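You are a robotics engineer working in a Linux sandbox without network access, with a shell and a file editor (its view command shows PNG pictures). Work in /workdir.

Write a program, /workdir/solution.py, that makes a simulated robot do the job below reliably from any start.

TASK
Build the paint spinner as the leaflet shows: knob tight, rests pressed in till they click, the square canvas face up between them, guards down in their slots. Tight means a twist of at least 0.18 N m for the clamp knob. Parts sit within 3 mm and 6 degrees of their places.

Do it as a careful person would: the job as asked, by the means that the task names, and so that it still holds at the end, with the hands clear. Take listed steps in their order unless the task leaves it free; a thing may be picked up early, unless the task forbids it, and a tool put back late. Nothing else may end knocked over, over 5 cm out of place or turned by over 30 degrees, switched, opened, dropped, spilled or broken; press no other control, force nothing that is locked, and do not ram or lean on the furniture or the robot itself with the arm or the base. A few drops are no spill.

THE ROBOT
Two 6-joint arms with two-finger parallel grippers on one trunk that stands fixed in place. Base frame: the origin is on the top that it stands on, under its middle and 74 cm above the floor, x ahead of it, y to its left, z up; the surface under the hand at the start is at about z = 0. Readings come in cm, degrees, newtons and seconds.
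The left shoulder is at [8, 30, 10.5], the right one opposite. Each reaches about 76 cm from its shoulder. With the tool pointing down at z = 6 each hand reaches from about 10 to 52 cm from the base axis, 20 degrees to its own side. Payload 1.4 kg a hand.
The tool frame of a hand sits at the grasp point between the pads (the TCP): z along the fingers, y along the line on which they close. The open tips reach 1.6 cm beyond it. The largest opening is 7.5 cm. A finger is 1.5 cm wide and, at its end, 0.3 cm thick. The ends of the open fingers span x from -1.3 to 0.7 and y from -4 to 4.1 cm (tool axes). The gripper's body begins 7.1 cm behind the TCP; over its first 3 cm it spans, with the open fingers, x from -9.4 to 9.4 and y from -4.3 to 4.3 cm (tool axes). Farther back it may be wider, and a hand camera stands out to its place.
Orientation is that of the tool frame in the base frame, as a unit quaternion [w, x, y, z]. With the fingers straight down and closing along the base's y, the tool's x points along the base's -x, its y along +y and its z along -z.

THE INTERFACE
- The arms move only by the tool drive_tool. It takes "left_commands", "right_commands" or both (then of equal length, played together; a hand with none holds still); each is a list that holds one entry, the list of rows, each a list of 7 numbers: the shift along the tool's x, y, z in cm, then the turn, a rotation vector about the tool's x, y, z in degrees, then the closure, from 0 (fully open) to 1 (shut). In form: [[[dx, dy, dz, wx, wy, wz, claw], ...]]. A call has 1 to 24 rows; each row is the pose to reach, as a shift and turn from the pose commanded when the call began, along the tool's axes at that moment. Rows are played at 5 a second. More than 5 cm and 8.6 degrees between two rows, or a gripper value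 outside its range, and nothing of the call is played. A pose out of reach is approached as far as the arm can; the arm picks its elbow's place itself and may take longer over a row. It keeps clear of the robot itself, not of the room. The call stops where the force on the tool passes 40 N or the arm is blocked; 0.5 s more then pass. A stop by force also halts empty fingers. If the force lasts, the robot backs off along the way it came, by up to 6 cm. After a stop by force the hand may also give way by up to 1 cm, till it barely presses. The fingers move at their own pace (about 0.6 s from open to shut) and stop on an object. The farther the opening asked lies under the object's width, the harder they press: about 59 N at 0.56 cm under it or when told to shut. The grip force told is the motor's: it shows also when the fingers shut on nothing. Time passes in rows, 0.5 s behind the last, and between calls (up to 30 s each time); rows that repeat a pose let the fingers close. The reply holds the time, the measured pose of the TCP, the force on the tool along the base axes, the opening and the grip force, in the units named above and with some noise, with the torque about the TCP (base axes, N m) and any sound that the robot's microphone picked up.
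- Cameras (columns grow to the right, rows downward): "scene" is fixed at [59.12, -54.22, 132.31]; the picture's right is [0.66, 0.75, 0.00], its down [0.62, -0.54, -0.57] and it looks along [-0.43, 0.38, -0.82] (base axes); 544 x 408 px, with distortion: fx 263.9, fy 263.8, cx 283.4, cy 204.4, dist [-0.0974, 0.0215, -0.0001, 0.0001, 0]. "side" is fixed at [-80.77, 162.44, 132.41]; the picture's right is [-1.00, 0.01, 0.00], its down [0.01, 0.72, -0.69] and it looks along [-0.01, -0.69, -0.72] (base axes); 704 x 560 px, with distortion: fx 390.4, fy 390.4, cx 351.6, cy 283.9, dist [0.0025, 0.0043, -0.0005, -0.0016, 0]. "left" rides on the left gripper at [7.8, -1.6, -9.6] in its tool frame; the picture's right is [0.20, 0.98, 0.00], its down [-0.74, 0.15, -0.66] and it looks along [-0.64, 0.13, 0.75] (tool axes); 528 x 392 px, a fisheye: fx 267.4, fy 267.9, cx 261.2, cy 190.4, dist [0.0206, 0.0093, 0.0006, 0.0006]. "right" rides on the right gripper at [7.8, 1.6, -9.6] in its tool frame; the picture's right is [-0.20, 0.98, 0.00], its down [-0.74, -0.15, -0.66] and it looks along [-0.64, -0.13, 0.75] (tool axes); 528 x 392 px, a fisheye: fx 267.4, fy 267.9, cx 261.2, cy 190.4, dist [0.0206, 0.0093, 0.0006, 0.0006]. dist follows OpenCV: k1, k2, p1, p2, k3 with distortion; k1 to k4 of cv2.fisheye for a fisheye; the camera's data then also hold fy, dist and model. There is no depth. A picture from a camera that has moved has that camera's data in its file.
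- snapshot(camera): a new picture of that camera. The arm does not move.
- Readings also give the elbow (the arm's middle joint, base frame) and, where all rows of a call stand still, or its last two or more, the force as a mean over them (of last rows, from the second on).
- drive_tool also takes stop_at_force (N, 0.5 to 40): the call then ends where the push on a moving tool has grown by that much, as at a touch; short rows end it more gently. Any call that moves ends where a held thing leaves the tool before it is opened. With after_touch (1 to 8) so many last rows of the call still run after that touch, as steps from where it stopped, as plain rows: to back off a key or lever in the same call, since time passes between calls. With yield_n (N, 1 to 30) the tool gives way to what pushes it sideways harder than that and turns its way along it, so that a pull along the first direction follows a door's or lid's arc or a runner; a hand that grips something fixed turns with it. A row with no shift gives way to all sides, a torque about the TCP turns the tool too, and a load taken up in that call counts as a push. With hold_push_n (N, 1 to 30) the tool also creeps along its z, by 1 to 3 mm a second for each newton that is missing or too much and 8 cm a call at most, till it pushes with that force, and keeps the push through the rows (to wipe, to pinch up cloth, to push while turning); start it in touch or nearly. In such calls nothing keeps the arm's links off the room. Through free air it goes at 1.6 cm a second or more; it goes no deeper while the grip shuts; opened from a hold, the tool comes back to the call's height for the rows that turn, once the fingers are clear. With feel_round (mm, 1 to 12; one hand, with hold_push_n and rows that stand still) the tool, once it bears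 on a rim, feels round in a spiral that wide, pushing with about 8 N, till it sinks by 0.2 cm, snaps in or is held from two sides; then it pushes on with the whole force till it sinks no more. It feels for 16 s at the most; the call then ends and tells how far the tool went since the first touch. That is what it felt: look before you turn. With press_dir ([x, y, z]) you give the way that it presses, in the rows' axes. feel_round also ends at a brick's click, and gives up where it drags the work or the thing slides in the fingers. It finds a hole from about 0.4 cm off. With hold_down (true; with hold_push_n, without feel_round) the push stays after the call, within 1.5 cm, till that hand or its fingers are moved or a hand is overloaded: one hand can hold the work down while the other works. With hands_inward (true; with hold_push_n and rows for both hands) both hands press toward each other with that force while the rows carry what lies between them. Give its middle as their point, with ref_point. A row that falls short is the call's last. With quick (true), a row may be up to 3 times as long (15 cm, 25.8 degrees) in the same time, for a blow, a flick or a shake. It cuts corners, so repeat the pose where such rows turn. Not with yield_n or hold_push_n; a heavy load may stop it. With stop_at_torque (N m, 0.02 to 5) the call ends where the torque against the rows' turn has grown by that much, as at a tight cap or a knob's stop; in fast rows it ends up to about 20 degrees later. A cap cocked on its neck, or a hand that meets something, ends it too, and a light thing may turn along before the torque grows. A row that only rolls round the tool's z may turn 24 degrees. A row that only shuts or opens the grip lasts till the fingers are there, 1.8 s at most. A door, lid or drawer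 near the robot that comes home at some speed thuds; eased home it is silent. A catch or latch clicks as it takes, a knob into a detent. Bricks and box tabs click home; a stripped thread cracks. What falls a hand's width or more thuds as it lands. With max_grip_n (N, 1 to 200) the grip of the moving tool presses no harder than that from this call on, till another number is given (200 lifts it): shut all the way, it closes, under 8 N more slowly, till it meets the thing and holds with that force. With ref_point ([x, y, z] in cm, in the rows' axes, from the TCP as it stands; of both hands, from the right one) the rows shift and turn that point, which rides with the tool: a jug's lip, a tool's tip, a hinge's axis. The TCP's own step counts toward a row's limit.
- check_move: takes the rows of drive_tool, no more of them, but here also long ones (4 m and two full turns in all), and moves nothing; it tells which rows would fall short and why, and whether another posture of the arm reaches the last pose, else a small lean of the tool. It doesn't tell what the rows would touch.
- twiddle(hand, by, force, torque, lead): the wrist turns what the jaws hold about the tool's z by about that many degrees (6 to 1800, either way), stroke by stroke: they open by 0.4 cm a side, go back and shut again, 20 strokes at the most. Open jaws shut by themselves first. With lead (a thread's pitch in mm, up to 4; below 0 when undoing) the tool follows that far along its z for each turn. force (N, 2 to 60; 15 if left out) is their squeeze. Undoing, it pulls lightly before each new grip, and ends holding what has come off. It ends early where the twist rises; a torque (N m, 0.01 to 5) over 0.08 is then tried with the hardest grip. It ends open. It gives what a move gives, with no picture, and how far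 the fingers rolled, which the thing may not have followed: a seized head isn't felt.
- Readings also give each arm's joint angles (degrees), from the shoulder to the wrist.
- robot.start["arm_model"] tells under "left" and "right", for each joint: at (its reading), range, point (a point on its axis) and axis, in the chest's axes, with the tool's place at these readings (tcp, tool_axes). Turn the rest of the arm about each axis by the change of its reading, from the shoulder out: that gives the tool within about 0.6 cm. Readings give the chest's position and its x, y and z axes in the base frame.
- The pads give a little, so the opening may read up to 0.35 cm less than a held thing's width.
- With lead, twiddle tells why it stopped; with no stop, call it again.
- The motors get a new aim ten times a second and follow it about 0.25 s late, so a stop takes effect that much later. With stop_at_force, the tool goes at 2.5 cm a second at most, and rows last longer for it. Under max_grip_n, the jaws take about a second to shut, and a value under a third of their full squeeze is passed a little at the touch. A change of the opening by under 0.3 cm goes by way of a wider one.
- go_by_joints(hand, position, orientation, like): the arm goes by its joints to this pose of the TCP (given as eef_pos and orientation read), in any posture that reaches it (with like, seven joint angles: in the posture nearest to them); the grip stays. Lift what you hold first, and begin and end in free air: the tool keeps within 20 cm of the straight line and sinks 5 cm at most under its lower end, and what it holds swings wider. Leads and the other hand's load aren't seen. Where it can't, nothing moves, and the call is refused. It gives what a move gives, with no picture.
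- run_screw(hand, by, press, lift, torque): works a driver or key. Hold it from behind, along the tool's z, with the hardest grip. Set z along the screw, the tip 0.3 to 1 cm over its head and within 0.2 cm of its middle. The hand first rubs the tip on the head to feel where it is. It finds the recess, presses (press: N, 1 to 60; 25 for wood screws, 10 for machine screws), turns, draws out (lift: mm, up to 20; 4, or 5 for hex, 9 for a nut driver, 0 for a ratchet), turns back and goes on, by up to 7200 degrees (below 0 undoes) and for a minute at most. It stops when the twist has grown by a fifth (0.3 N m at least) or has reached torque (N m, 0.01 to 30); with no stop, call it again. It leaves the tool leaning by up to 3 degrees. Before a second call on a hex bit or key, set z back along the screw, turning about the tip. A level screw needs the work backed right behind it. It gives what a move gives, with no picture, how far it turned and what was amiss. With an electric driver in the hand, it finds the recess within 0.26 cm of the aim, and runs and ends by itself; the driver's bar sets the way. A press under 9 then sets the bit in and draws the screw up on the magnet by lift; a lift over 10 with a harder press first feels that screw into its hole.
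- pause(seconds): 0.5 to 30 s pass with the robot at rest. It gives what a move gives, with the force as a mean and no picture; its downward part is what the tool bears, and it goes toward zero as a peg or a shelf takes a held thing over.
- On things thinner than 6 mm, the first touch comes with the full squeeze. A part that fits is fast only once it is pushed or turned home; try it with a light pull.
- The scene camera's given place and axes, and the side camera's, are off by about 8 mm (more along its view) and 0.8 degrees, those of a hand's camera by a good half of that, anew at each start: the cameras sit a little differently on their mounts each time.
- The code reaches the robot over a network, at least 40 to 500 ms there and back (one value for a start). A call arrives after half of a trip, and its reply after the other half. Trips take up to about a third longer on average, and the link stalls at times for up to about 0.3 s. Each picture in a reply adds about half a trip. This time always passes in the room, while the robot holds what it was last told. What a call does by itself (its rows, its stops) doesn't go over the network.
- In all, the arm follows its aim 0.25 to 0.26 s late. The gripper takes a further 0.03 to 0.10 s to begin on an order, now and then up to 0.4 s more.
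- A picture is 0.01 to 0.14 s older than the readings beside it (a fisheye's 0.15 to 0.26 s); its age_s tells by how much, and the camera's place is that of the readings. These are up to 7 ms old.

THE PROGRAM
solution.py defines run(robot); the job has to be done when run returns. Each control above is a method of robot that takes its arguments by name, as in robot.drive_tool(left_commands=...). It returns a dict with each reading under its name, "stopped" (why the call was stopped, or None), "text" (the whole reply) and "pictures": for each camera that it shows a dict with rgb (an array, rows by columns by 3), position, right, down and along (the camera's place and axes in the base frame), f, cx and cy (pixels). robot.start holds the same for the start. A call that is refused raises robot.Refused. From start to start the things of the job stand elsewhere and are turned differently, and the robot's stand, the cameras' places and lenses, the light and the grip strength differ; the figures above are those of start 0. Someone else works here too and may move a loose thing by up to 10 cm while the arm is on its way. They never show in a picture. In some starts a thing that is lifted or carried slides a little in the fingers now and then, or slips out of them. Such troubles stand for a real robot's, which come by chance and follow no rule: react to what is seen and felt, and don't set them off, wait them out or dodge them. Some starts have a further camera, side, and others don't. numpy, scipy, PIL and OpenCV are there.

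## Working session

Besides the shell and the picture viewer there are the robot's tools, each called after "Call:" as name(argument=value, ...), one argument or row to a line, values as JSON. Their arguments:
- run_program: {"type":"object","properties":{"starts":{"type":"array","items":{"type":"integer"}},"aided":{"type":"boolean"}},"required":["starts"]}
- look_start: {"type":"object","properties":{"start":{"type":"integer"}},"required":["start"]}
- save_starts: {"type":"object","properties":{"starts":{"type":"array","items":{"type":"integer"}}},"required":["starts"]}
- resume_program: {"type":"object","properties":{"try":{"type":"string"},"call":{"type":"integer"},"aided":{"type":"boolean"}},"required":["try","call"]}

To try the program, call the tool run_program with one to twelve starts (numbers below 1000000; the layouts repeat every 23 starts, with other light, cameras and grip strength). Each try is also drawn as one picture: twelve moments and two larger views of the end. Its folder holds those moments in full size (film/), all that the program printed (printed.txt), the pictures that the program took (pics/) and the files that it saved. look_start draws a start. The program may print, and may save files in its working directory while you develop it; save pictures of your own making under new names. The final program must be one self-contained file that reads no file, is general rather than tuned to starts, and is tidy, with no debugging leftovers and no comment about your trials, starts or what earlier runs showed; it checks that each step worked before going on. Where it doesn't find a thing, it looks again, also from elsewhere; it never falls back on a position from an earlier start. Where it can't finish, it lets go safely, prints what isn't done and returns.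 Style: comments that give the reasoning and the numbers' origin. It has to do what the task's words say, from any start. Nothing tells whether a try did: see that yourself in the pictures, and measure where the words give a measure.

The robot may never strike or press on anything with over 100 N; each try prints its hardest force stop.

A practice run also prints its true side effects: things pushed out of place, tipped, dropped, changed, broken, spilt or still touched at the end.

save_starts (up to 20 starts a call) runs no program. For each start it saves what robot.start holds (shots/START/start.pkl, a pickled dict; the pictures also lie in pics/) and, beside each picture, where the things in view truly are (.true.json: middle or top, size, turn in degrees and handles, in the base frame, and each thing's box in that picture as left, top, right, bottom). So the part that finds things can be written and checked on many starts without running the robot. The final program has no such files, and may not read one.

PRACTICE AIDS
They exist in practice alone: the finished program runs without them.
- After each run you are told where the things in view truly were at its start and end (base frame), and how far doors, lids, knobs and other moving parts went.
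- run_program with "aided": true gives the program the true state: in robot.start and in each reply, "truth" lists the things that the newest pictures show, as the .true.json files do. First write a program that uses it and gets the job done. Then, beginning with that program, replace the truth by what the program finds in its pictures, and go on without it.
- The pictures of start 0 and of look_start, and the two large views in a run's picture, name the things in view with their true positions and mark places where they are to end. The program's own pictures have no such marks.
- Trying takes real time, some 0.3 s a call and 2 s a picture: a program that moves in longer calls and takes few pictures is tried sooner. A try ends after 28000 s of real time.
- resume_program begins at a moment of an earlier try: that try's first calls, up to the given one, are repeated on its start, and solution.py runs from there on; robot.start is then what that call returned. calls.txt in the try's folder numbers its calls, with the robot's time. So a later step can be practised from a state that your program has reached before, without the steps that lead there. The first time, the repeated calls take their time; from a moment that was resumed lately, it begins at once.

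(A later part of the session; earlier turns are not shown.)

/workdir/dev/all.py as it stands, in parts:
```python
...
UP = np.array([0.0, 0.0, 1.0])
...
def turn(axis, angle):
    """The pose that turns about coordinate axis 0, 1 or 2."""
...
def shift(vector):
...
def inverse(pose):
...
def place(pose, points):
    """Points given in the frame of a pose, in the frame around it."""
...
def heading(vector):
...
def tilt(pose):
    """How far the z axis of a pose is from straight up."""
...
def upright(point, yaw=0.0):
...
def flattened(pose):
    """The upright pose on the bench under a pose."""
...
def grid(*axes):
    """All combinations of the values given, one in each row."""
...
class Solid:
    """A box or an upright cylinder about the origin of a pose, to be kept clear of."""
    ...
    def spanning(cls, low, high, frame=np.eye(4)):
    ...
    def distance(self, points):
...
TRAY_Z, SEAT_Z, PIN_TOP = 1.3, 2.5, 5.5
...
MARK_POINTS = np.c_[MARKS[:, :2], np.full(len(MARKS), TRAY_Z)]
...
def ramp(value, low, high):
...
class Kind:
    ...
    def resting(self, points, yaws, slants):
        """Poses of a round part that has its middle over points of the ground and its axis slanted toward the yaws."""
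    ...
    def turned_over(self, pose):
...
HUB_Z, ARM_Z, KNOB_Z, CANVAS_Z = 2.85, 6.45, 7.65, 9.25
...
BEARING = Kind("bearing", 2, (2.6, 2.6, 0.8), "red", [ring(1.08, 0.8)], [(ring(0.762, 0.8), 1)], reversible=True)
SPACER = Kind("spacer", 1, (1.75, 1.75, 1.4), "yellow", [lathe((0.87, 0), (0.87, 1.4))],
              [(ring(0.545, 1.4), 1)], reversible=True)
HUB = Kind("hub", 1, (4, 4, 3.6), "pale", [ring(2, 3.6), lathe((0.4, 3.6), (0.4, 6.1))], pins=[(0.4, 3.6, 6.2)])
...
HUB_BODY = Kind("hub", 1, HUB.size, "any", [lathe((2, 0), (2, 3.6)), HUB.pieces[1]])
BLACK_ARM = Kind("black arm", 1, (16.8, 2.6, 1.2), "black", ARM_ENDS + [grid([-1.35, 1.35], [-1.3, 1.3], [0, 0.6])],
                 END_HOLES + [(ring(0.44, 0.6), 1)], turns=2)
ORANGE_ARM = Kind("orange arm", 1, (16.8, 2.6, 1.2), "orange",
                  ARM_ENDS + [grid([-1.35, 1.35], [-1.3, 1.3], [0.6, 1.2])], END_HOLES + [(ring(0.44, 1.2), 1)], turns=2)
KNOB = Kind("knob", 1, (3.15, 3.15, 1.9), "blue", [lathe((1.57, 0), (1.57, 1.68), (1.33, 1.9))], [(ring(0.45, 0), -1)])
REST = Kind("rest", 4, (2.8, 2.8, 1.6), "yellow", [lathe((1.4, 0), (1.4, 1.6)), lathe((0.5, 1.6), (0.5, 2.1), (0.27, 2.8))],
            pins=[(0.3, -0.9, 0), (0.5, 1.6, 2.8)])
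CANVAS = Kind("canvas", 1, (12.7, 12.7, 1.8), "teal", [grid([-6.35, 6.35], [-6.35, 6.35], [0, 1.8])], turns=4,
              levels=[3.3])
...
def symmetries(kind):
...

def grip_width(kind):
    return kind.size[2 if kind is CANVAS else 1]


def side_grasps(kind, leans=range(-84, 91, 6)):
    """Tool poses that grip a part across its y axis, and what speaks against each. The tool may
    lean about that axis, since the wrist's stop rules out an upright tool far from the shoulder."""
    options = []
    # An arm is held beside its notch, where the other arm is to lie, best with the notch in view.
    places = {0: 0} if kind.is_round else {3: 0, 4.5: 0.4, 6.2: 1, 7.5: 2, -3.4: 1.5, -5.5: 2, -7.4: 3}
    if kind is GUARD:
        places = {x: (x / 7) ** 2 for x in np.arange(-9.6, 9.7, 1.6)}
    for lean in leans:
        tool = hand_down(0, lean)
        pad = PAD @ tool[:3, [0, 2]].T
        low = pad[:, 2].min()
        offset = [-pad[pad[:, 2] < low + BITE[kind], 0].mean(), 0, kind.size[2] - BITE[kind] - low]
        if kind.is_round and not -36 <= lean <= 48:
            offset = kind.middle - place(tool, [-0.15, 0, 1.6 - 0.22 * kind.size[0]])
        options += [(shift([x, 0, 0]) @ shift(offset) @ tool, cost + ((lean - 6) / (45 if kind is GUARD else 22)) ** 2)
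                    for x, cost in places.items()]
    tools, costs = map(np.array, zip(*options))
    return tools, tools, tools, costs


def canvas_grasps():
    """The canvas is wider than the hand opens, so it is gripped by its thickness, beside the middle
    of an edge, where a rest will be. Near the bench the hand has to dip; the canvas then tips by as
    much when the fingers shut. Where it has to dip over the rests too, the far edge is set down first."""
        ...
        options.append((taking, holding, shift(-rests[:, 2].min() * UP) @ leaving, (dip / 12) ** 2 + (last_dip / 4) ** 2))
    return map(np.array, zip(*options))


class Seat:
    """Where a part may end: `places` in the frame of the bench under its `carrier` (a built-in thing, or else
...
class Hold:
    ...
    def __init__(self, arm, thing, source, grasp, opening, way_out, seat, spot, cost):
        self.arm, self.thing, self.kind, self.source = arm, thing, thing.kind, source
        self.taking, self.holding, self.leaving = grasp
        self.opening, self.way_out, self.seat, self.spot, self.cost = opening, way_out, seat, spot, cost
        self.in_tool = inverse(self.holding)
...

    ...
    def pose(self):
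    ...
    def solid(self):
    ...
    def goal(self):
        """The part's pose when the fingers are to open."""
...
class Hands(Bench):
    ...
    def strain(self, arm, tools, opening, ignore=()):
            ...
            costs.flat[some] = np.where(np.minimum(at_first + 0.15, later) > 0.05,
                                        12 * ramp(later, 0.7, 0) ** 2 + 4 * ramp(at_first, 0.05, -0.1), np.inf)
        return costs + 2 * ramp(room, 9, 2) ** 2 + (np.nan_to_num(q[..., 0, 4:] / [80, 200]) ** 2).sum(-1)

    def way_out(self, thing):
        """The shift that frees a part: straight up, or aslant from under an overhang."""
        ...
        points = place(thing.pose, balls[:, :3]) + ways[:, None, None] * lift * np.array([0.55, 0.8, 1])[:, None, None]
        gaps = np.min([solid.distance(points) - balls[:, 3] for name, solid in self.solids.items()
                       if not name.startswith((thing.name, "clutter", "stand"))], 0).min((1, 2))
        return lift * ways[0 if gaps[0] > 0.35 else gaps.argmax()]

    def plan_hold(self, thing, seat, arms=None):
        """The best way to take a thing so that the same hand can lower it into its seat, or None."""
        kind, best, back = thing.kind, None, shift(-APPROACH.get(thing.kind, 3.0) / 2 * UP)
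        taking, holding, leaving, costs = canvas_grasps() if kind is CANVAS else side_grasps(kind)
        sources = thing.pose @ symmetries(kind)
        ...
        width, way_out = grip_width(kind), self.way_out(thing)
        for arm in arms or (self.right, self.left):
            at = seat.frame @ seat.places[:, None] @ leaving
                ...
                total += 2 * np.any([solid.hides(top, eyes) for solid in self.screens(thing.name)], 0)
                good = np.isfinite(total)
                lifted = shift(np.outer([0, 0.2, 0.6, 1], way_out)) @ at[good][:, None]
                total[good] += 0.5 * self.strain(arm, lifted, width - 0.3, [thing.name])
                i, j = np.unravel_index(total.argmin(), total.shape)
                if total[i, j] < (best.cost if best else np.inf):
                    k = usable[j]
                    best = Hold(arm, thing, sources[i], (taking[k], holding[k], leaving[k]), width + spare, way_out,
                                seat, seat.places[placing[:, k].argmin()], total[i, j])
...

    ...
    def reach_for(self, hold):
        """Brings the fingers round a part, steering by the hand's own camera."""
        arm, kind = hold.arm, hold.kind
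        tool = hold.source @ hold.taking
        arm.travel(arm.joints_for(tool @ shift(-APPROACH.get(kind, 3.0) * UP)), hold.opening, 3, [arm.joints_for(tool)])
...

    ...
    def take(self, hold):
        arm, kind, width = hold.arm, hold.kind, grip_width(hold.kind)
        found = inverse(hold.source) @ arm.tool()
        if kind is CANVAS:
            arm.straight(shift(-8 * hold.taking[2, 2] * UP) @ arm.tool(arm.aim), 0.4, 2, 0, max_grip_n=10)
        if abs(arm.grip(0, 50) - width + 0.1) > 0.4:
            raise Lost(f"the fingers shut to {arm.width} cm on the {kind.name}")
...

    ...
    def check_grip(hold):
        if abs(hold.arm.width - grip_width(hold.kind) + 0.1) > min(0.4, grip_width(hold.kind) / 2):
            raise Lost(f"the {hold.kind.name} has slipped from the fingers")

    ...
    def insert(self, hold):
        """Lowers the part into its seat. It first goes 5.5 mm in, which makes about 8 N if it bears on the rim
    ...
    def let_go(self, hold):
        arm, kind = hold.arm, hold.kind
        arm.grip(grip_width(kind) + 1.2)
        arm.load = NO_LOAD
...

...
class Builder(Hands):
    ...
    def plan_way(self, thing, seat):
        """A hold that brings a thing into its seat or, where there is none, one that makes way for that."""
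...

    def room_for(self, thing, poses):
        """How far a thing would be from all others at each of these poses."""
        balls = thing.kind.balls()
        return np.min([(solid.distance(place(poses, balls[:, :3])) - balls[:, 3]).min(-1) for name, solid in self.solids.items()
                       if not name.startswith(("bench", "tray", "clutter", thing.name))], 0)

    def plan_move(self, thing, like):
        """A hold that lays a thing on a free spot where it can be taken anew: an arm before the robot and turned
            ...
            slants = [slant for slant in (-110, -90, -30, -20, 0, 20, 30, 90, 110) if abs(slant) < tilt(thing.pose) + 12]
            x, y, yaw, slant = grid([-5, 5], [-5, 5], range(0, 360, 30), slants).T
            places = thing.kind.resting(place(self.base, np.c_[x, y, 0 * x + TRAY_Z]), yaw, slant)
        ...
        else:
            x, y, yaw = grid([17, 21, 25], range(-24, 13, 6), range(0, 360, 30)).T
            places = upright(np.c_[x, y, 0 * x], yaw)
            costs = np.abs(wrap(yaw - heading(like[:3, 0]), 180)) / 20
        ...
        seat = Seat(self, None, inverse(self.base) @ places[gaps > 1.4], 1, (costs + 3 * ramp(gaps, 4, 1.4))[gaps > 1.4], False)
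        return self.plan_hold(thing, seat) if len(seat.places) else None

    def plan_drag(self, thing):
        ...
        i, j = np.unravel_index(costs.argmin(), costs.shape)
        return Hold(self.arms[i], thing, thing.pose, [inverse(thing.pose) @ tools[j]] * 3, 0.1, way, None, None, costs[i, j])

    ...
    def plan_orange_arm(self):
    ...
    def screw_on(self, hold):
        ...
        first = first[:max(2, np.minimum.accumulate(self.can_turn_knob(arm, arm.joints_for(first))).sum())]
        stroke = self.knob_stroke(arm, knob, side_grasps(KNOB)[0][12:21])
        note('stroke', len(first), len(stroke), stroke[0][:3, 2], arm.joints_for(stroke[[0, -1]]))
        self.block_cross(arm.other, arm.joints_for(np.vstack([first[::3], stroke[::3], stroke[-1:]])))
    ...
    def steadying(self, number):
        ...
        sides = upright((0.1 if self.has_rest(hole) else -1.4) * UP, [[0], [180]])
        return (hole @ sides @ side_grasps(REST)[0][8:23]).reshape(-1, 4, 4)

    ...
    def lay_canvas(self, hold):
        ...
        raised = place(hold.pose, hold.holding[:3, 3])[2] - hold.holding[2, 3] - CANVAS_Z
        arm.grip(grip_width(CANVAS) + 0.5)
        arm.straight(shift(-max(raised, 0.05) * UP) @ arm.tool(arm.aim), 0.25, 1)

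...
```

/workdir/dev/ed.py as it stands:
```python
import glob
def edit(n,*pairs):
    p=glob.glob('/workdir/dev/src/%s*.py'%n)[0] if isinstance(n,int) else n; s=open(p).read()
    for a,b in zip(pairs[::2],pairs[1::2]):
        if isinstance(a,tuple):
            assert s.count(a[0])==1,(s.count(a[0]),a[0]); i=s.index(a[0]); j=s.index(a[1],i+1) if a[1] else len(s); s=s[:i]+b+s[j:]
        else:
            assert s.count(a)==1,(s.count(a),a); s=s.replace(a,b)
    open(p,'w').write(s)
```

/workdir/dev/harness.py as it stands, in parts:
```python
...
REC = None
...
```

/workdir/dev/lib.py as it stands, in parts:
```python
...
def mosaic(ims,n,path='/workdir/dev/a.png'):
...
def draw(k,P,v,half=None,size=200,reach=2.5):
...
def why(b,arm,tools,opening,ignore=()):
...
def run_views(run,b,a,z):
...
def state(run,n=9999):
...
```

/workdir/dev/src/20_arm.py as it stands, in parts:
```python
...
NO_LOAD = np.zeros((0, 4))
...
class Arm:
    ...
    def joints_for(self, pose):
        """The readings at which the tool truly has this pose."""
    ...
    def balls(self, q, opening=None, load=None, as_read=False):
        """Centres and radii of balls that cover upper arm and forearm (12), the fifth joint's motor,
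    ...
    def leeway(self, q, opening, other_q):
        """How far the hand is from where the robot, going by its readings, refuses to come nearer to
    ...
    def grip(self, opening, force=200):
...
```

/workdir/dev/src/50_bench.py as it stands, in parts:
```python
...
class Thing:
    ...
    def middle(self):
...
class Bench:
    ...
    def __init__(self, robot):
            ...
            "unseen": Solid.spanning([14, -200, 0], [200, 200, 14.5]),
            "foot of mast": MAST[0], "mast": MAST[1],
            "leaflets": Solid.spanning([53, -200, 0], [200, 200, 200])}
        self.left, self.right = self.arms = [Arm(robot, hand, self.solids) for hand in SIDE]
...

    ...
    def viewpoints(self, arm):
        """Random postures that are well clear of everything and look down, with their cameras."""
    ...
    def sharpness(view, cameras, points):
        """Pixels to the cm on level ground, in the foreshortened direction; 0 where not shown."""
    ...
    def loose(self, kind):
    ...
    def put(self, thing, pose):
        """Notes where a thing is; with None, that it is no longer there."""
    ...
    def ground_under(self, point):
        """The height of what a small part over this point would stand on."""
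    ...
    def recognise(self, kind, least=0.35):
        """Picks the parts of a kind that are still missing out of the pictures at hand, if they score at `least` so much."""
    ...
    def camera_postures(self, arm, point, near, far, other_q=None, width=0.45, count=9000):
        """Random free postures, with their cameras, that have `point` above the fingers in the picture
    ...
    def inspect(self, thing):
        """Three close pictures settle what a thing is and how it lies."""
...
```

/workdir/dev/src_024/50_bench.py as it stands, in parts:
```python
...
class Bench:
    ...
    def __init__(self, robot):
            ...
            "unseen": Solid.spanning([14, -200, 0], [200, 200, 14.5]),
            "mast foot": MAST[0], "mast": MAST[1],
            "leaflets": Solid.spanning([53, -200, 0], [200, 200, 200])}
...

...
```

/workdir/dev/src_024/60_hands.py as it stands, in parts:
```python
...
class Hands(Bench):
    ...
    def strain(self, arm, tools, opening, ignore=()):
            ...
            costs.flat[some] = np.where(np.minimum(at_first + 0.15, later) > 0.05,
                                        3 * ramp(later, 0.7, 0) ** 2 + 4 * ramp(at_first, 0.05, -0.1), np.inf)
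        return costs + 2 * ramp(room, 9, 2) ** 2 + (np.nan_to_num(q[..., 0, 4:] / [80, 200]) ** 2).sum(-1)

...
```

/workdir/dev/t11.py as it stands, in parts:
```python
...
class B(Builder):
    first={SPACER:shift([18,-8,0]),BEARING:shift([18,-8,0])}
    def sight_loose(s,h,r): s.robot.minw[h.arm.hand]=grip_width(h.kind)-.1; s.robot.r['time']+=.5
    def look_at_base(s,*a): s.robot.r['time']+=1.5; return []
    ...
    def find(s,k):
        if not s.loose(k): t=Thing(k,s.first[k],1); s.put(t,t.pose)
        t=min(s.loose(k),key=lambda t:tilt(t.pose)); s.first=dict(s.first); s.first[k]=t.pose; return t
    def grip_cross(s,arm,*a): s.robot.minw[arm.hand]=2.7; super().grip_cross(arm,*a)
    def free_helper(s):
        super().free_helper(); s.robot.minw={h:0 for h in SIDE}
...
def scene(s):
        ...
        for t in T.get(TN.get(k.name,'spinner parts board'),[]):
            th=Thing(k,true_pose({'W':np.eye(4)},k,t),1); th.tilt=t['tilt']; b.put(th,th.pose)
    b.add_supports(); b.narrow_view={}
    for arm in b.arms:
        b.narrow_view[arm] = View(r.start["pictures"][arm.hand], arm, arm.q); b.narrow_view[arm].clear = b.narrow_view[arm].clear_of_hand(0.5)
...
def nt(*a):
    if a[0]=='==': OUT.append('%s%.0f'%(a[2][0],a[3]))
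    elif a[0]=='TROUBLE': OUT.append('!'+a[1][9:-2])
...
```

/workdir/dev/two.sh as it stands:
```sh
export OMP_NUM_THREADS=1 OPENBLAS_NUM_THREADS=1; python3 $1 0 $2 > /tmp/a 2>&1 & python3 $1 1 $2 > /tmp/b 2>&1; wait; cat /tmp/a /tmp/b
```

```bash
cd /workdir/dev && cat > t20.py <<'EOF'
from lib import *
def near(b,h):
    arm=h.arm; at=h.source@h.taking
    for T in (at,shift(.6*UP)@at,at@shift(-1.5*UP),at@shift(-3*UP)):
        q=arm.joints_for(T); c,r=arm.balls(q,h.opening,NO_LOAD); g={n:(s.distance(c)-r) for n,s in b.solids.items() if n not in('clutter','bench')}
        print('   ',[(n,round(g[n].min(),2),round(r[g[n].argmin()],1)) for n in sorted(g,key=lambda n:g[n].min())[:3]],round(float(arm.leeway(q,h.opening,arm.other.q)),2))
for s,i in ((69,1),(80,0)):
    b=state('024_start%d'%s,100); t=b.loose(BEARING)[i]; b.right.caution=.3
    h=b.plan_hold(t,Seat(b, None, shift(SEAT_Z * UP) @ symmetries(BEARING), 3)); print(h.cost,h.opening); near(b,h)
b=state('024_start82',100); t=b.loose(BEARING)[1]; print(t.pose[:3,2]); b.right.caution=.3
print(why(b,b.right,(t.pose@symmetries(BEARING))[:,None]@side_grasps(BEARING)[0],3.7))
h=b.plan_move(t,t.pose); print(h and h.cost); h and near(b,h)
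b=state('024_start78'); t=b.loose(KNOB)[0]; b.put(t,KNOB.resting(np.array([40.87,-29.53,0]),5,90))
print(why(b,b.right,(t.pose@symmetries(KNOB))[:,None]@side_grasps(KNOB,range(-180,180,10))[0],4.3))
h=b.plan_move(t,t.pose); print(h and h.cost); h and near(b,h)
EOF
python3 t20.py
```

```text
11.08256114075063 4.800000000000001
    [('canvas 104', np.float64(0.09), np.float64(0.9)), ('leaflet 0', np.float64(1.06), np.float64(1.3)), ('bearing 125', np.float64(1.12), np.float64(0.2))] 16.27
    [('canvas 104', np.float64(0.39), np.float64(0.9)), ('bearing 125', np.float64(1.13), np.float64(0.2)), ('leaflet 0', np.float64(1.32), np.float64(1.3))] 16.27
    [('canvas 104', np.float64(0.14), np.float64(0.7)), ('bearing 125', np.float64(1.54), np.float64(0.2)), ('leaflet 0', np.float64(2.09), np.float64(1.3))] 16.27
    [('canvas 104', np.float64(0.22), np.float64(0.3)), ('bearing 125', np.float64(2.7), np.float64(0.2)), ('leaflet 0', np.float64(3.11), np.float64(1.3))] 16.26
4.383615904176026 3.7
    [('orange arm 109', np.float64(0.12), np.float64(0.2)), ('bearing 123', np.float64(0.58), np.float64(0.2)), ('black arm 110', np.float64(1.19), np.float64(0.2))] 0.53
    [('orange arm 109', np.float64(0.35), np.float64(0.2)), ('bearing 123', np.float64(0.59), np.float64(0.2)), ('black arm 110', np.float64(1.43), np.float64(0.2))] 0.83
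    [('orange arm 109', np.float64(0.42), np.float64(0.2)), ('bearing 123', np.float64(1.14), np.float64(0.2)), ('black arm 110', np.float64(2.18), np.float64(0.2))] 0.86
    [('orange arm 109', np.float64(1.84), np.float64(0.2)), ('bearing 123', np.float64(2.47), np.float64(0.2)), ('black arm 110', np.float64(3.34), np.float64(0.2))] 1.11
[-0.67 -0.26  0.69]
([('joints', 350), ('wrist', 166), ('own', 111), ('bench:4.4', 64), ('post 2:1.6', 11), ('board 10:4.4', 4), ('hub 117:1.6', 4)], (-0.64, 'hub 117:1.6', 'hub 117', 244, array([-31.,  12., 133.,  69., -17., -33.])))
None
([('joints', 779), ('bench:2.3', 12), ('side wal:4.4', 12), ('board 14:2.3', 10), ('rest 149:2.3', 9), ('canvas 1:0.4', 8), ('canvas 1:0.7', 7)], (-0.39, 'canvas 1:0.3', 'canvas 139', 67, array([-10.,   1., 137.,   7., -20.,  -2.])))
None
```

```bash
cd /workdir/dev && grep -n "grip_width" src/*.py | cut -c1-140; cat > e1.py <<'EOF'
from ed import edit
edit(60,
('def grip_width(kind):','def side_grasps'),'',
'12 * ramp(later, 0.7, 0) ** 2','3 * ramp(later, 0.7, 0) ** 2',
'    return tools, tools, tools, costs\n\n\n','''    return kind.size[1], tools, tools, tools, costs


def face_grasps(kind):
    """A disc that stands on its rim may also be gripped by its two faces."""
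    tools = shift(kind.middle) @ turn(0, [-90, 90]) @ shift([0.15, 0, -1.4])
    return kind.size[2], tools, tools, tools, np.zeros(2)


def all_grasps(thing, by_faces):
    """The width gripped, the tool's poses before the grip, in it and after it, and the costs."""
    if thing.kind is CANVAS:
        return canvas_grasps()
    if by_faces:
        return face_grasps(thing.kind)
    return side_grasps(thing.kind, range(-180, 180, 10)) if tilt(thing.pose) > 60 else side_grasps(thing.kind)


''',
'    return map(np.array, zip(*options))\n\n\nclass Seat','    return CANVAS.size[2], *map(np.array, zip(*options))\n\n\nclass Seat',
'''        self.taking, self.holding, self.leaving = grasp
''','''        self.width, self.taking, self.holding, self.leaving = grasp
''',
'arms=None):','arms=None, by_faces=False):',
('        taking, holding, leaving, costs = canvas_grasps() if','        for arm in arms or'),
'''        width, taking, holding, leaving, costs = all_grasps(thing, by_faces)
        sources, way_out = thing.pose @ symmetries(kind), self.way_out(thing)
        if kind.reversible and tilt(thing.pose) > 60:
            sources = np.vstack([sources, kind.turned_over(sources)])
''',
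'''                good = np.isfinite(total)
''','''                good = np.isfinite(total)
                # A finger's side may brush a neighbour, but its tip must not come down on one.
                tips = place(at[good], grid([-0.7, 0.55], np.array([-1, 1]) * (width + spare + 0.7) / 2, [1.5]))
                total[good] += 12 * ramp(self.gap_at(tips + 0.6 * UP, thing).min(-1), 0.65, 0.1) ** 2
''',
'(taking[k], holding[k], leaving[k]), width','(width, taking[k], holding[k], leaving[k]), width',
'''    def way_out(self, thing):''','''    def gap_at(self, points, thing, *ignore):
        """How far points are from all but one thing."""
        return np.min([solid.distance(points) for name, solid in self.solids.items()
                       if not name.startswith((thing.name, "clutter", *ignore))], 0)

    def way_out(self, thing):''',
('        gaps = np.min([solid.distance(points) - balls[:, 3] for','        return lift * ways'),
'''        gaps = (self.gap_at(points, thing, "stand") - balls[:, 3]).min((1, 2))
''',
'''        arm, kind, width = hold.arm, hold.kind, grip_width(hold.kind)
''','''        arm, kind = hold.arm, hold.kind
''',
'abs(arm.grip(0, 50) - width + 0.1)','abs(arm.grip(0, 50) - hold.width + 0.1)',
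'abs(hold.arm.width - grip_width(hold.kind) + 0.1) > min(0.4, grip_width(hold.kind) / 2)','abs(hold.arm.width - hold.width + 0.1) > min(0.4, hold.width / 2)',
'arm.grip(grip_width(kind) + 1.2)','arm.grip(hold.width + 1.2)')
edit(70,
('    def room_for(self','    def plan_move'),'''    def room_for(self, thing, poses):
        """How far a thing would be from all others at each of these poses."""
        balls = thing.kind.balls()
        return (self.gap_at(place(poses, balls[:, :3]), thing, "bench", "tray") - balls[:, 3]).min(-1)

''',
'arm.grip(grip_width(CANVAS) + 0.5)','arm.grip(hold.width + 0.5)',
'[inverse(thing.pose) @ tools[j]] * 3','[0] + [inverse(thing.pose) @ tools[j]] * 3',
'side_grasps(KNOB)[0][12:21])\n        note','side_grasps(KNOB, range(-12, 37, 6))[1])\n        note',
'side_grasps(KNOB)[0][12:21])','side_grasps(KNOB, range(-12, 37, 6))[1])',
'side_grasps(REST)[0][8:23]','side_grasps(REST, range(-36, 49, 6))[1]',
('            x, y, yaw, slant = grid([-5, 5]','        else:\n            x, y, yaw = grid'),
'''            spots = np.vstack([place(self.base, grid([-5, 5], [-5, 5], [TRAY_Z])), grid([22], [-12, -4, 4, 12], [0])])
            spot, yaw, slant = grid(range(len(spots)), range(0, 360, 30), slants).astype(int).T
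            places = thing.kind.resting(spots[spot], yaw, slant)
            costs = np.abs(slant) / 18 + 1.5 * places[:, 0, 2] * (np.abs(slant) > 45) + (spot > 3)
''',
'''        return self.plan_hold(thing, seat) if len(seat.places) else None
''','''        if len(seat.places):
            return self.plan_hold(thing, seat) or not thing.kind.pins and self.plan_hold(thing, seat, by_faces=True)
''')
edit('t11.py','s.robot.minw[h.arm.hand]=grip_width(h.kind)-.1','s.robot.minw[h.arm.hand]=h.width-.1',
"t=min(s.loose(k),key=lambda t:tilt(t.pose));","t=min(s.loose(k),key=lambda t:tilt(t.pose))\n        if t.times_moved and tilt(t.pose)<50: s.put(t,shift(s.ground_under(t.middle)*k.is_round*UP)@flattened(t.pose))\n        0;",
"th.tilt=t['tilt']; b.put(th,th.pose)","th.tilt=t['tilt']; b.put(th,th.pose)\n            if t['tilt']>8 and k.is_round:\n                y=TILT.get((s%23,k.name)); print(s,k.name,t) if y is None else b.put(th,upright(t['centre'],y)@turn(1,min(t['tilt'],180-t['tilt']))@shift(-k.middle))",
"OUT=[]","OUT=[]; TILT={(9,'knob'):5,(13,'bearing'):-159}\nclass REC: last_truth=[]\nlib.REC=REC",
"OUT.append('%s%.0f'%(a[2][0],a[3]))","OUT.append('%s%.0f'%(a[2][0],a[3])+'D'*(a[-1] is None))")
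EOF
python3 e1.py; cat > t20.py <<'EOF'
from lib import *
import re
for f in sorted(glob.glob('/workdir/runs/02[234]_*')):
    r=f.split('/')[-1]; s=int(r[9:])
    if s%23 in (1,2,3,8,12,13):
        try: b=state(r,110)
        except Exception as e: continue
        print(r,s%23,[(t.kind.name,t.middle.round(1),round(tilt(t.pose)),round(heading(t.pose[:3,2])),round(t.score,2)) for t in b.things if tilt(t.pose)>8])
EOF
python3 t20.py; cd ..;  N=7 sh dev/two.sh dev/t11.py '[9,0,2,11,13,1,3,8,12,4]'
```

```text
src/20_arm.py:56:        self.width = reply[self.hand + "_grip_width"]
src/60_hands.py:19:def grip_width(kind):
src/60_hands.py:143:        width, way_out = grip_width(kind), self.way_out(thing)
src/60_hands.py:219:        arm, kind, width = hold.arm, hold.kind, grip_width(hold.kind)
src/60_hands.py:239:        if abs(hold.arm.width - grip_width(hold.kind) + 0.1) > min(0.4, grip_width(hold.kind) / 2):
src/60_hands.py:434:        arm.grip(grip_width(kind) + 1.2)
src/70_build.py:412:        arm.grip(grip_width(CANVAS) + 0.5)
022_start24 1 [('spacer', array([ 20.6, -23. ,   0.6]), 86, 1, np.float64(0.76))]
022_start25 2 [('knob', array([ 38.1, -60.6,   1.7]), 37, -1, np.float64(0.97)), ('spacer', array([54.2, 11. ,  0.7]), 23, 180, np.float64(0.69))]
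022_start26 3 [('bearing', array([17.4,  3.4,  0.9]), 48, 10, np.float64(0.59))]
023_start31 8 [('bearing', array([ 18.5, -10.8,   0.7]), 45, -179, np.float64(0.74))]
023_start36 13 [('bearing', array([ 16.3, -32.3,   1. ]), 46, -161, np.float64(0.4)), ('spacer', array([ 32.8, -36.3,   0.8]), 88, 8, np.float64(0.74))]
023_start47 1 [('spacer', array([ 20.7, -22.9,   0.9]), 87, 178, np.float64(0.82))]
023_start48 2 [('knob', array([ 38. , -60.4,   1.8]), 37, -1, np.float64(0.98))]
024_start70 1 [('spacer', array([ 20.8, -23. ,   0.7]), 88, 178, np.float64(0.8))]
024_start71 2 [('knob', array([ 38. , -60.6,   1.7]), 36, 0, np.float64(0.98))]
024_start82 13 [('bearing', array([ 16.1, -32.2,   1.1]), 46, -159, np.float64(0.51)), ('spacer', array([ 32.7, -36.3,   0.7]), 88, 22, np.float64(0.81))]
9 BEA r0 SPA r0 BEA r0 HUB r0 BLA r2 ORA r1 KNO r0D r5 r2 | cpu 24 sim 586
2 knob {'name': 'clamp knob', 'centre': [39.1, -60.5, 1.7], 'size': [3.2, 3.2, 1.9], 'yaw': 128.0, 'tilt': 36, 'foot_top_z': [-0.4, 3.8], 'box': [129, 283, 136, 290]}
2 BEA r2 SPA r0 BEA r5 HUB r1 BLA r3 ORA r0 KNO r0 | cpu 26 sim 547
13 spacer {'name': 'brass spacer', 'centre': [32.9, -36.6, 0.8], 'size': [1.8, 1.8, 1.4], 'yaw': -73.0, 'tilt': 90, 'foot_top_z': [-0.3, 2.0]}
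13 BEA r0 SPA r0 BEA r0 HUB r0 BLA r0 ORA r0 KNO r0 | cpu 14 sim 516
3 bearing {'name': 'ball bearing', 'centre': [17.3, 3.3, 1.2], 'size': [2.6, 2.6, 0.8], 'yaw': -94.0, 'tilt': 46, 'foot_top_z': [-0.3, 2.7], 'box': [362, 336, 368, 342]}
3 BEA r1 SPA r1 BEA r0 HUB r5 BLA r1 ORA r1 KNO r0 | cpu 12 sim 525
12 bearing {'name': 'ball bearing', 'centre': [14.0, 10.4, 1.2], 'size': [2.6, 2.6, 0.8], 'yaw': 26.0, 'tilt': 51, 'foot_top_z': [-0.2, 2.7]}
12 BEA l1 SPA r0 BEA r2 HUB r0 BLA l2 ORA r0 KNO r0 | cpu 12 sim 510
0 BEA r1D r0 SPA r0 BEA r0 HUB r0 BLA r0 ORA r0 KNO r0 | cpu 15 sim 561
11 BEA r3 SPA r0 BEA r0 HUB r1 BLA r0 ORA r0 KNO r0 | cpu 11 sim 516
1 spacer {'name': 'brass spacer', 'centre': [20.5, -22.7, 0.8], 'size': [1.8, 1.8, 1.4], 'yaw': -91.0, 'tilt': 90, 'foot_top_z': [-0.3, 2.0]}
1 BEA r0 SPA r1D r0 BEA r1 HUB r0 BLA r1 ORA r0 KNO r0 | cpu 20 sim 560
8 bearing {'name': 'ball bearing', 'centre': [19.0, -10.7, 1.2], 'size': [2.6, 2.6, 0.8], 'yaw': -8.0, 'tilt': 45, 'foot_top_z': [-0.1, 2.5]}
8 BEA r0 SPA r0 BEA r0 HUB r0 BLA r0 ORA r0 KNO r0 | cpu 10 sim 520
4 BEA r0 SPA r0 BEA r0 HUB r0 BLA l0D r0 [18s] ORA r0 KNO r0 | cpu 25 sim 514
```

```bash
cd /workdir && cat > dev/t21.py <<'EOF'
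import sys; sys.path.insert(0,'dev')
from t11 import *
for s,k in ((9,KNOB),(1,SPACER),(4,BLACK_ARM)):
    b=scene(s); t=b.loose(k)[0]; b.left.caution=b.right.caution=.3
    for o in list(b.things):
        if o.kind in (BEARING,) or (k is not SPACER and o.kind in (SPACER,HUB)): b.put(o,None)
    h=b.plan_move(t,t.pose); print(s,t.middle,h and (h.cost,h.width,h.goal[:3,3],h.goal[:3,2]))
    if k is KNOB: print(why(b,b.right,(t.pose@symmetries(KNOB))[:,None]@face_grasps(KNOB)[1],3))
    else: print(why(b,b.right,(t.pose@symmetries(k))[:,None]@side_grasps(k)[1],k.size[1]+1.1),why(b,b.left,(t.pose@symmetries(k))[:,None]@side_grasps(k)[1],k.size[1]+1.1))
EOF
python3 dev/t21.py
```

```text
9 [ 40.3 -30.    1.6] None
([('joints', 34), ('canvas 1:0.4', 5), ('canvas 1:0.7', 2), ('side wal:4.4', 2), ('canvas 1:2.3', 1), ('ok', 1), ('rim 3:4.4', 1)], (0.48, 'ok', 'canvas 104', 15, array([-14.,  25.,  99.,  60., -14.,  70.])))
1 spacer {'name': 'brass spacer', 'centre': [20.5, -22.7, 0.8], 'size': [1.8, 1.8, 1.4], 'yaw': -91.0, 'tilt': 90, 'foot_top_z': [-0.3, 2.0]}
1 [ 20.5 -22.7   0.8] None
([('joints', 336), ('post 2:1.2', 62), ('wrist', 49), ('bench:4.4', 45), ('rim 2:0.3', 45), ('rim 2:0.2', 42), ('post 2:0.9', 31)], (-0.16, 'rim 2:0.2', 'rim 2', 170, array([ 49., -39., 156.,  46.,  32.,  60.]))) ([('joints', 579), ('bench:2.3', 55), ('own', 31), ('rim 2:0.2', 14), ('rim 2:0.3', 13), ('post 2:0.9', 9), ('black ar:2.3', 4)], (-0.31, 'own', 'rim 2', 522, array([-82.,  61.,  37.,  76., -11., 115.])))
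4 [ 8.3 12.4  0.6] None
([('joints', 317), ('own', 79), ('bench:2.3', 24)], (-0.0, 'own', 'bench', 89, array([87., 46., 66., 79., -1.,  4.]))) ([('joints', 257), ('own', 103), ('wrist', 54), ('bench:4.4', 5), ('black ar:2.3', 1)], (-0.87, 'own', 'bench', 298, array([-85.,  -1., 134.,  59.,  -2.,  11.])))
```

```bash
cd /workdir/dev && cat > e1.py <<'EOF'
from ed import edit
edit(60,'''    tools = shift(kind.middle) @ turn(0, [-90, 90]) @ shift([0.15, 0, -1.4])
    return kind.size[2], tools, tools, tools, np.zeros(2)''','''    around, side = grid(range(0, 360, 15), [-90, 90]).T
    tools = shift(kind.middle) @ turn(2, around) @ turn(0, side) @ shift([0.15, 0, -1.1])
    return kind.size[2], tools, tools, tools, np.zeros(len(tools))''')
edit('t11.py',"(13,'bearing'):-159}","(13,'bearing'):-159,(1,'spacer'):179,(2,'knob'):0,(3,'bearing'):10,(8,'bearing'):-179,(13,'spacer'):15}")
EOF
python3 e1.py; cd ..;  N=7 sh dev/two.sh dev/t11.py '[9,1,2,3,8,13]'; cat > dev/t20.py <<'EOF'
from lib import *
run='024_start91'
b=state(run,190); V=run_views(run,b,194,280); b.put(b.loose(HUB)[0],None)
b.views=[v for n,v in V.items() if n<=210]; t0=time.time(); b.recognise(HUB); t=b.loose(HUB)[0]; print(t.middle,tilt(t.pose),t.pose[:3,2],time.time()-t0)
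ims=[]
for ns in ((214,217,221),(273,276,278)):
    b.look_closely=lambda *a:[V[n] for n in ns]; b.inspect(t); print(place(t.pose,3.1*UP),t.pose[:3,2]); ims+=[draw(HUB_BODY,t.pose,V[n],5,250) for n in ns]
h=b.plan_way(t,Seat(b,None,shift(HUB_Z*UP)@symmetries(HUB),2.65)); print(h.cost,h.way_out,h.seat and (h.seat.is_final,h.goal))
run='024_start75'
b=state(run,320); V=run_views(run,b,318,330); b.views=list(V.values()); b.put(b.loose(ORANGE_ARM)[0],None); b.recognise(ORANGE_ARM); t=b.loose(ORANGE_ARM)[0]; print(t.middle); ims+=[draw(ORANGE_ARM,t.pose,V[n],10,250) for n in (326,330)]
b.find=lambda k:t
h=b.plan_orange_arm(); print(h.arm.hand,h.cost,h.way_out,h.taking[:3,3],h.seat and (h.seat.is_final,))
mosaic(ims,4)
EOF
cd dev; python3 t20.py
```

```text
9 BEA r0 SPA r0 BEA r0 HUB r0 BLA r2 ORA r1 KNO r8 r5 | cpu 22 sim 574
2 BEA r2 SPA r0 BEA r5 HUB r1 BLA r3 ORA r0 KNO r4 r0 | cpu 30 sim 604
8 BEA r0 SPA r0 BEA r1 HUB r0 BLA r0 ORA r0 KNO r0 | cpu 11 sim 523
1 BEA r0 SPA l11 r2 r0 BEA r1 HUB r0 BLA r1 ORA r0 KNO r0 | cpu 18 sim 602
3 BEA r0 SPA r1 BEA r4 HUB r5 BLA r1 ORA r1 KNO r0 | cpu 16 sim 545
13 BEA r0 SPA r2 r0 BEA r0 HUB r0 BLA r0 ORA r0 KNO r0 | cpu 17 sim 554
hub 0.37 0.56* 0.31 0.04
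[35.32 -7.77  3.95] 122.62180956376366 [ 0.05 -0.84 -0.54] 1.7597696781158447
inspect hub 101 0.6064821699566024 [35.31 -7.74  4.04] 122.8528810181994
[35.37 -8.83  3.34] [ 0.05 -0.84 -0.54]
inspect hub 101 0.5011651609865451 [35.3  -7.69  4.11] 122.15273235542907
[35.37 -8.79  3.42] [ 0.05 -0.85 -0.53]
11.508496072342997 [0. 0. 3.] (False, array([[  0.  ,   0.87,  -0.5 ,  34.66],
       [ -0.  ,   0.5 ,   0.87, -14.92],
       [  1.  ,   0.  ,   0.  ,   3.31],
       [  0.  ,   0.  ,   0.  ,   1.  ]]))
orange arm 0.00 0.25 0.13 0.13Traceback (most recent call last):
  File "/workdir/dev/t20.py", line 10, in <module>
    b=state(run,320); V=run_views(run,b,318,330); b.views=list(V.values()); b.put(b.loose(ORANGE_ARM)[0],None); b.recognise(ORANGE_ARM); t=b.loose(ORANGE_ARM)[0]; print(t.middle); ims+=[draw(ORANGE_ARM,t.pose,V[n],10,250) for n in (326,330)]
                                                                                                                                           ~~~~~~~~~~~~~~~~~~~^^^
IndexError: list index out of range
```

View /workdir/dev/a.png

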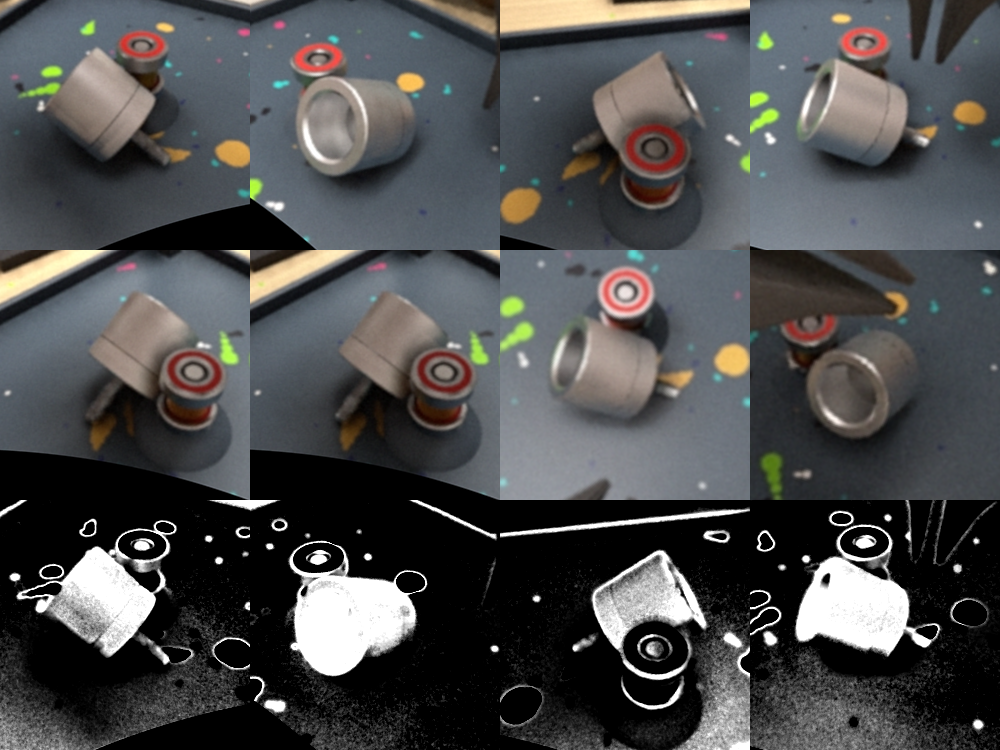

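```bash
cd /workdir/dev && cat > t20.py <<'EOF'
from lib import *
run='024_start75'
b=state(run,320); b.solids['foot of mast']=b.solids.pop('mast foot'); V=run_views(run,b,318,330); b.views=list(V.values()); b.put(b.loose(ORANGE_ARM)[0],None); b.recognise(ORANGE_ARM); t=b.loose(ORANGE_ARM)[0]; print(t.middle)
b.find=lambda k:t; t0=time.time()
h=b.plan_orange_arm(); print(b.left.caution,h.arm.hand,h.cost,h.way_out,h.taking[:3,3],h.seat and (h.seat.is_final,),time.time()-t0)
print([len(b.camera_postures(a,t.middle,25,38,a.other.parked)[0]) for a in b.arms])
# calibration candidates
for s in (69,71,78,80,82):
    b=state('024_start%d'%s,100)
    for n in [n for n in b.solids if not n.startswith(('bench','mast','side'))]: del b.solids[n]
    b.solids["unseen"]=Solid.spanning([14, -200, 0], [200, 200, 14.5]); b.solids["leaflets"]=Solid.spanning([53, -200, 0], [200, 200, 200])
    for arm in b.arms:
        arm.other.q=arm.other.parked; t0=time.time()
        q,c=b.camera_postures(arm,b.base[:3,3],28,48,width=.6,count=20000); good=(b.sharpness(b.narrow_view[arm], c, place(b.base, MARK_POINTS)) - 3).clip(0, 3).sum(1); q=q[good>=.85*good.max()]
        q2,c=b.viewpoints(arm); g2=(b.sharpness(b.narrow_view[arm], c, place(b.base, MARK_POINTS)) - 3).clip(0, 3).sum(1)
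        print(s,arm.hand,len(good),len(q),round(good.max()),round(g2.max()),q.min(0).round(),q.max(0).round(),round(time.time()-t0,1))
EOF
python3 t20.py; head -c 600 ../runs/024_start76/notes.txt
```

```text
orange arm 0.85*
[ 1.   -4.93  0.59]
0.3 right 4.683609033054237 [-0.   -2.46  1.72] [7.47 0.   2.  ] (True,) 0.5955119132995605
[196, 225]
69 left 108 3 63 48 [ -80.    3.   41.   -7.  -38. -107.] [-49.  46. 118.  64.  -2. 104.] 0.4
69 right 127 38 63 63 [ -35.  -37.   83.   37.  -63. -114.] [ 66.  12. 130.  84.  58. 112.] 0.3
71 left 100 1 63 57 [-75.  51.  30.  53. -20. 107.] [-75.  51.  30.  53. -20. 107.] 0.3
71 right 148 83 63 63 [ -68.  -42.   74.   40.  -55. -115.] [ 74.  -1. 131.  84.  56. 115.] 0.3
78 left 156 23 63 44 [ -72.  -21.   51.   23.  -42. -113.] [ -7.  31. 123.  85.  34. 102.] 0.4
78 right 132 30 63 63 [   6.  -22.   61.   11.  -50. -112.] [ 78.  28. 124.  85.  58. 113.] 0.3
80 left 63 6 60 48 [-83.  28.  54.  23. -39.  94.] [-71.  39.  72.  47. -19. 113.] 0.3
80 right 135 53 63 63 [ -51.  -42.   81.   28.  -69. -113.] [ 73.  -1. 141.  85.  48. 115.] 0.3
82 left 127 7 63 44 [ -77.    1.   53.   17.  -44. -113.] [-44.  40. 102.  81.   8. 107.] 0.3
82 right 147 53 63 63 [ -29.  -53.   79.   25.  -46. -115.] [ 66.  11. 141.  85.  49. 114.] 0.3
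[92 275s] Traceback (most recent call last):
  File "solution.py", line 2559, in run
    try: _run(REC)
         ~~~~^^^^^
  File "solution.py", line 2487, in run
    b = Builder(robot); b.survey(); checkpoint('survey', b)
                        ~~~~~~~~^^
  File "solution.py", line 1370, in survey
    self.calibrate_arm(arm)
    ~~~~~~~~~~~~~~~~~~^^^^^
  File "solution.py", line 1288, in calibrate_arm
    raise Trouble(f"the {arm.hand} camera does not make out the base")
<run_path>.Trouble: the left camera does not make out the base

[92 275s] real 412 cpu 55 {'drive_tool': 233, 'snapshot': 
```

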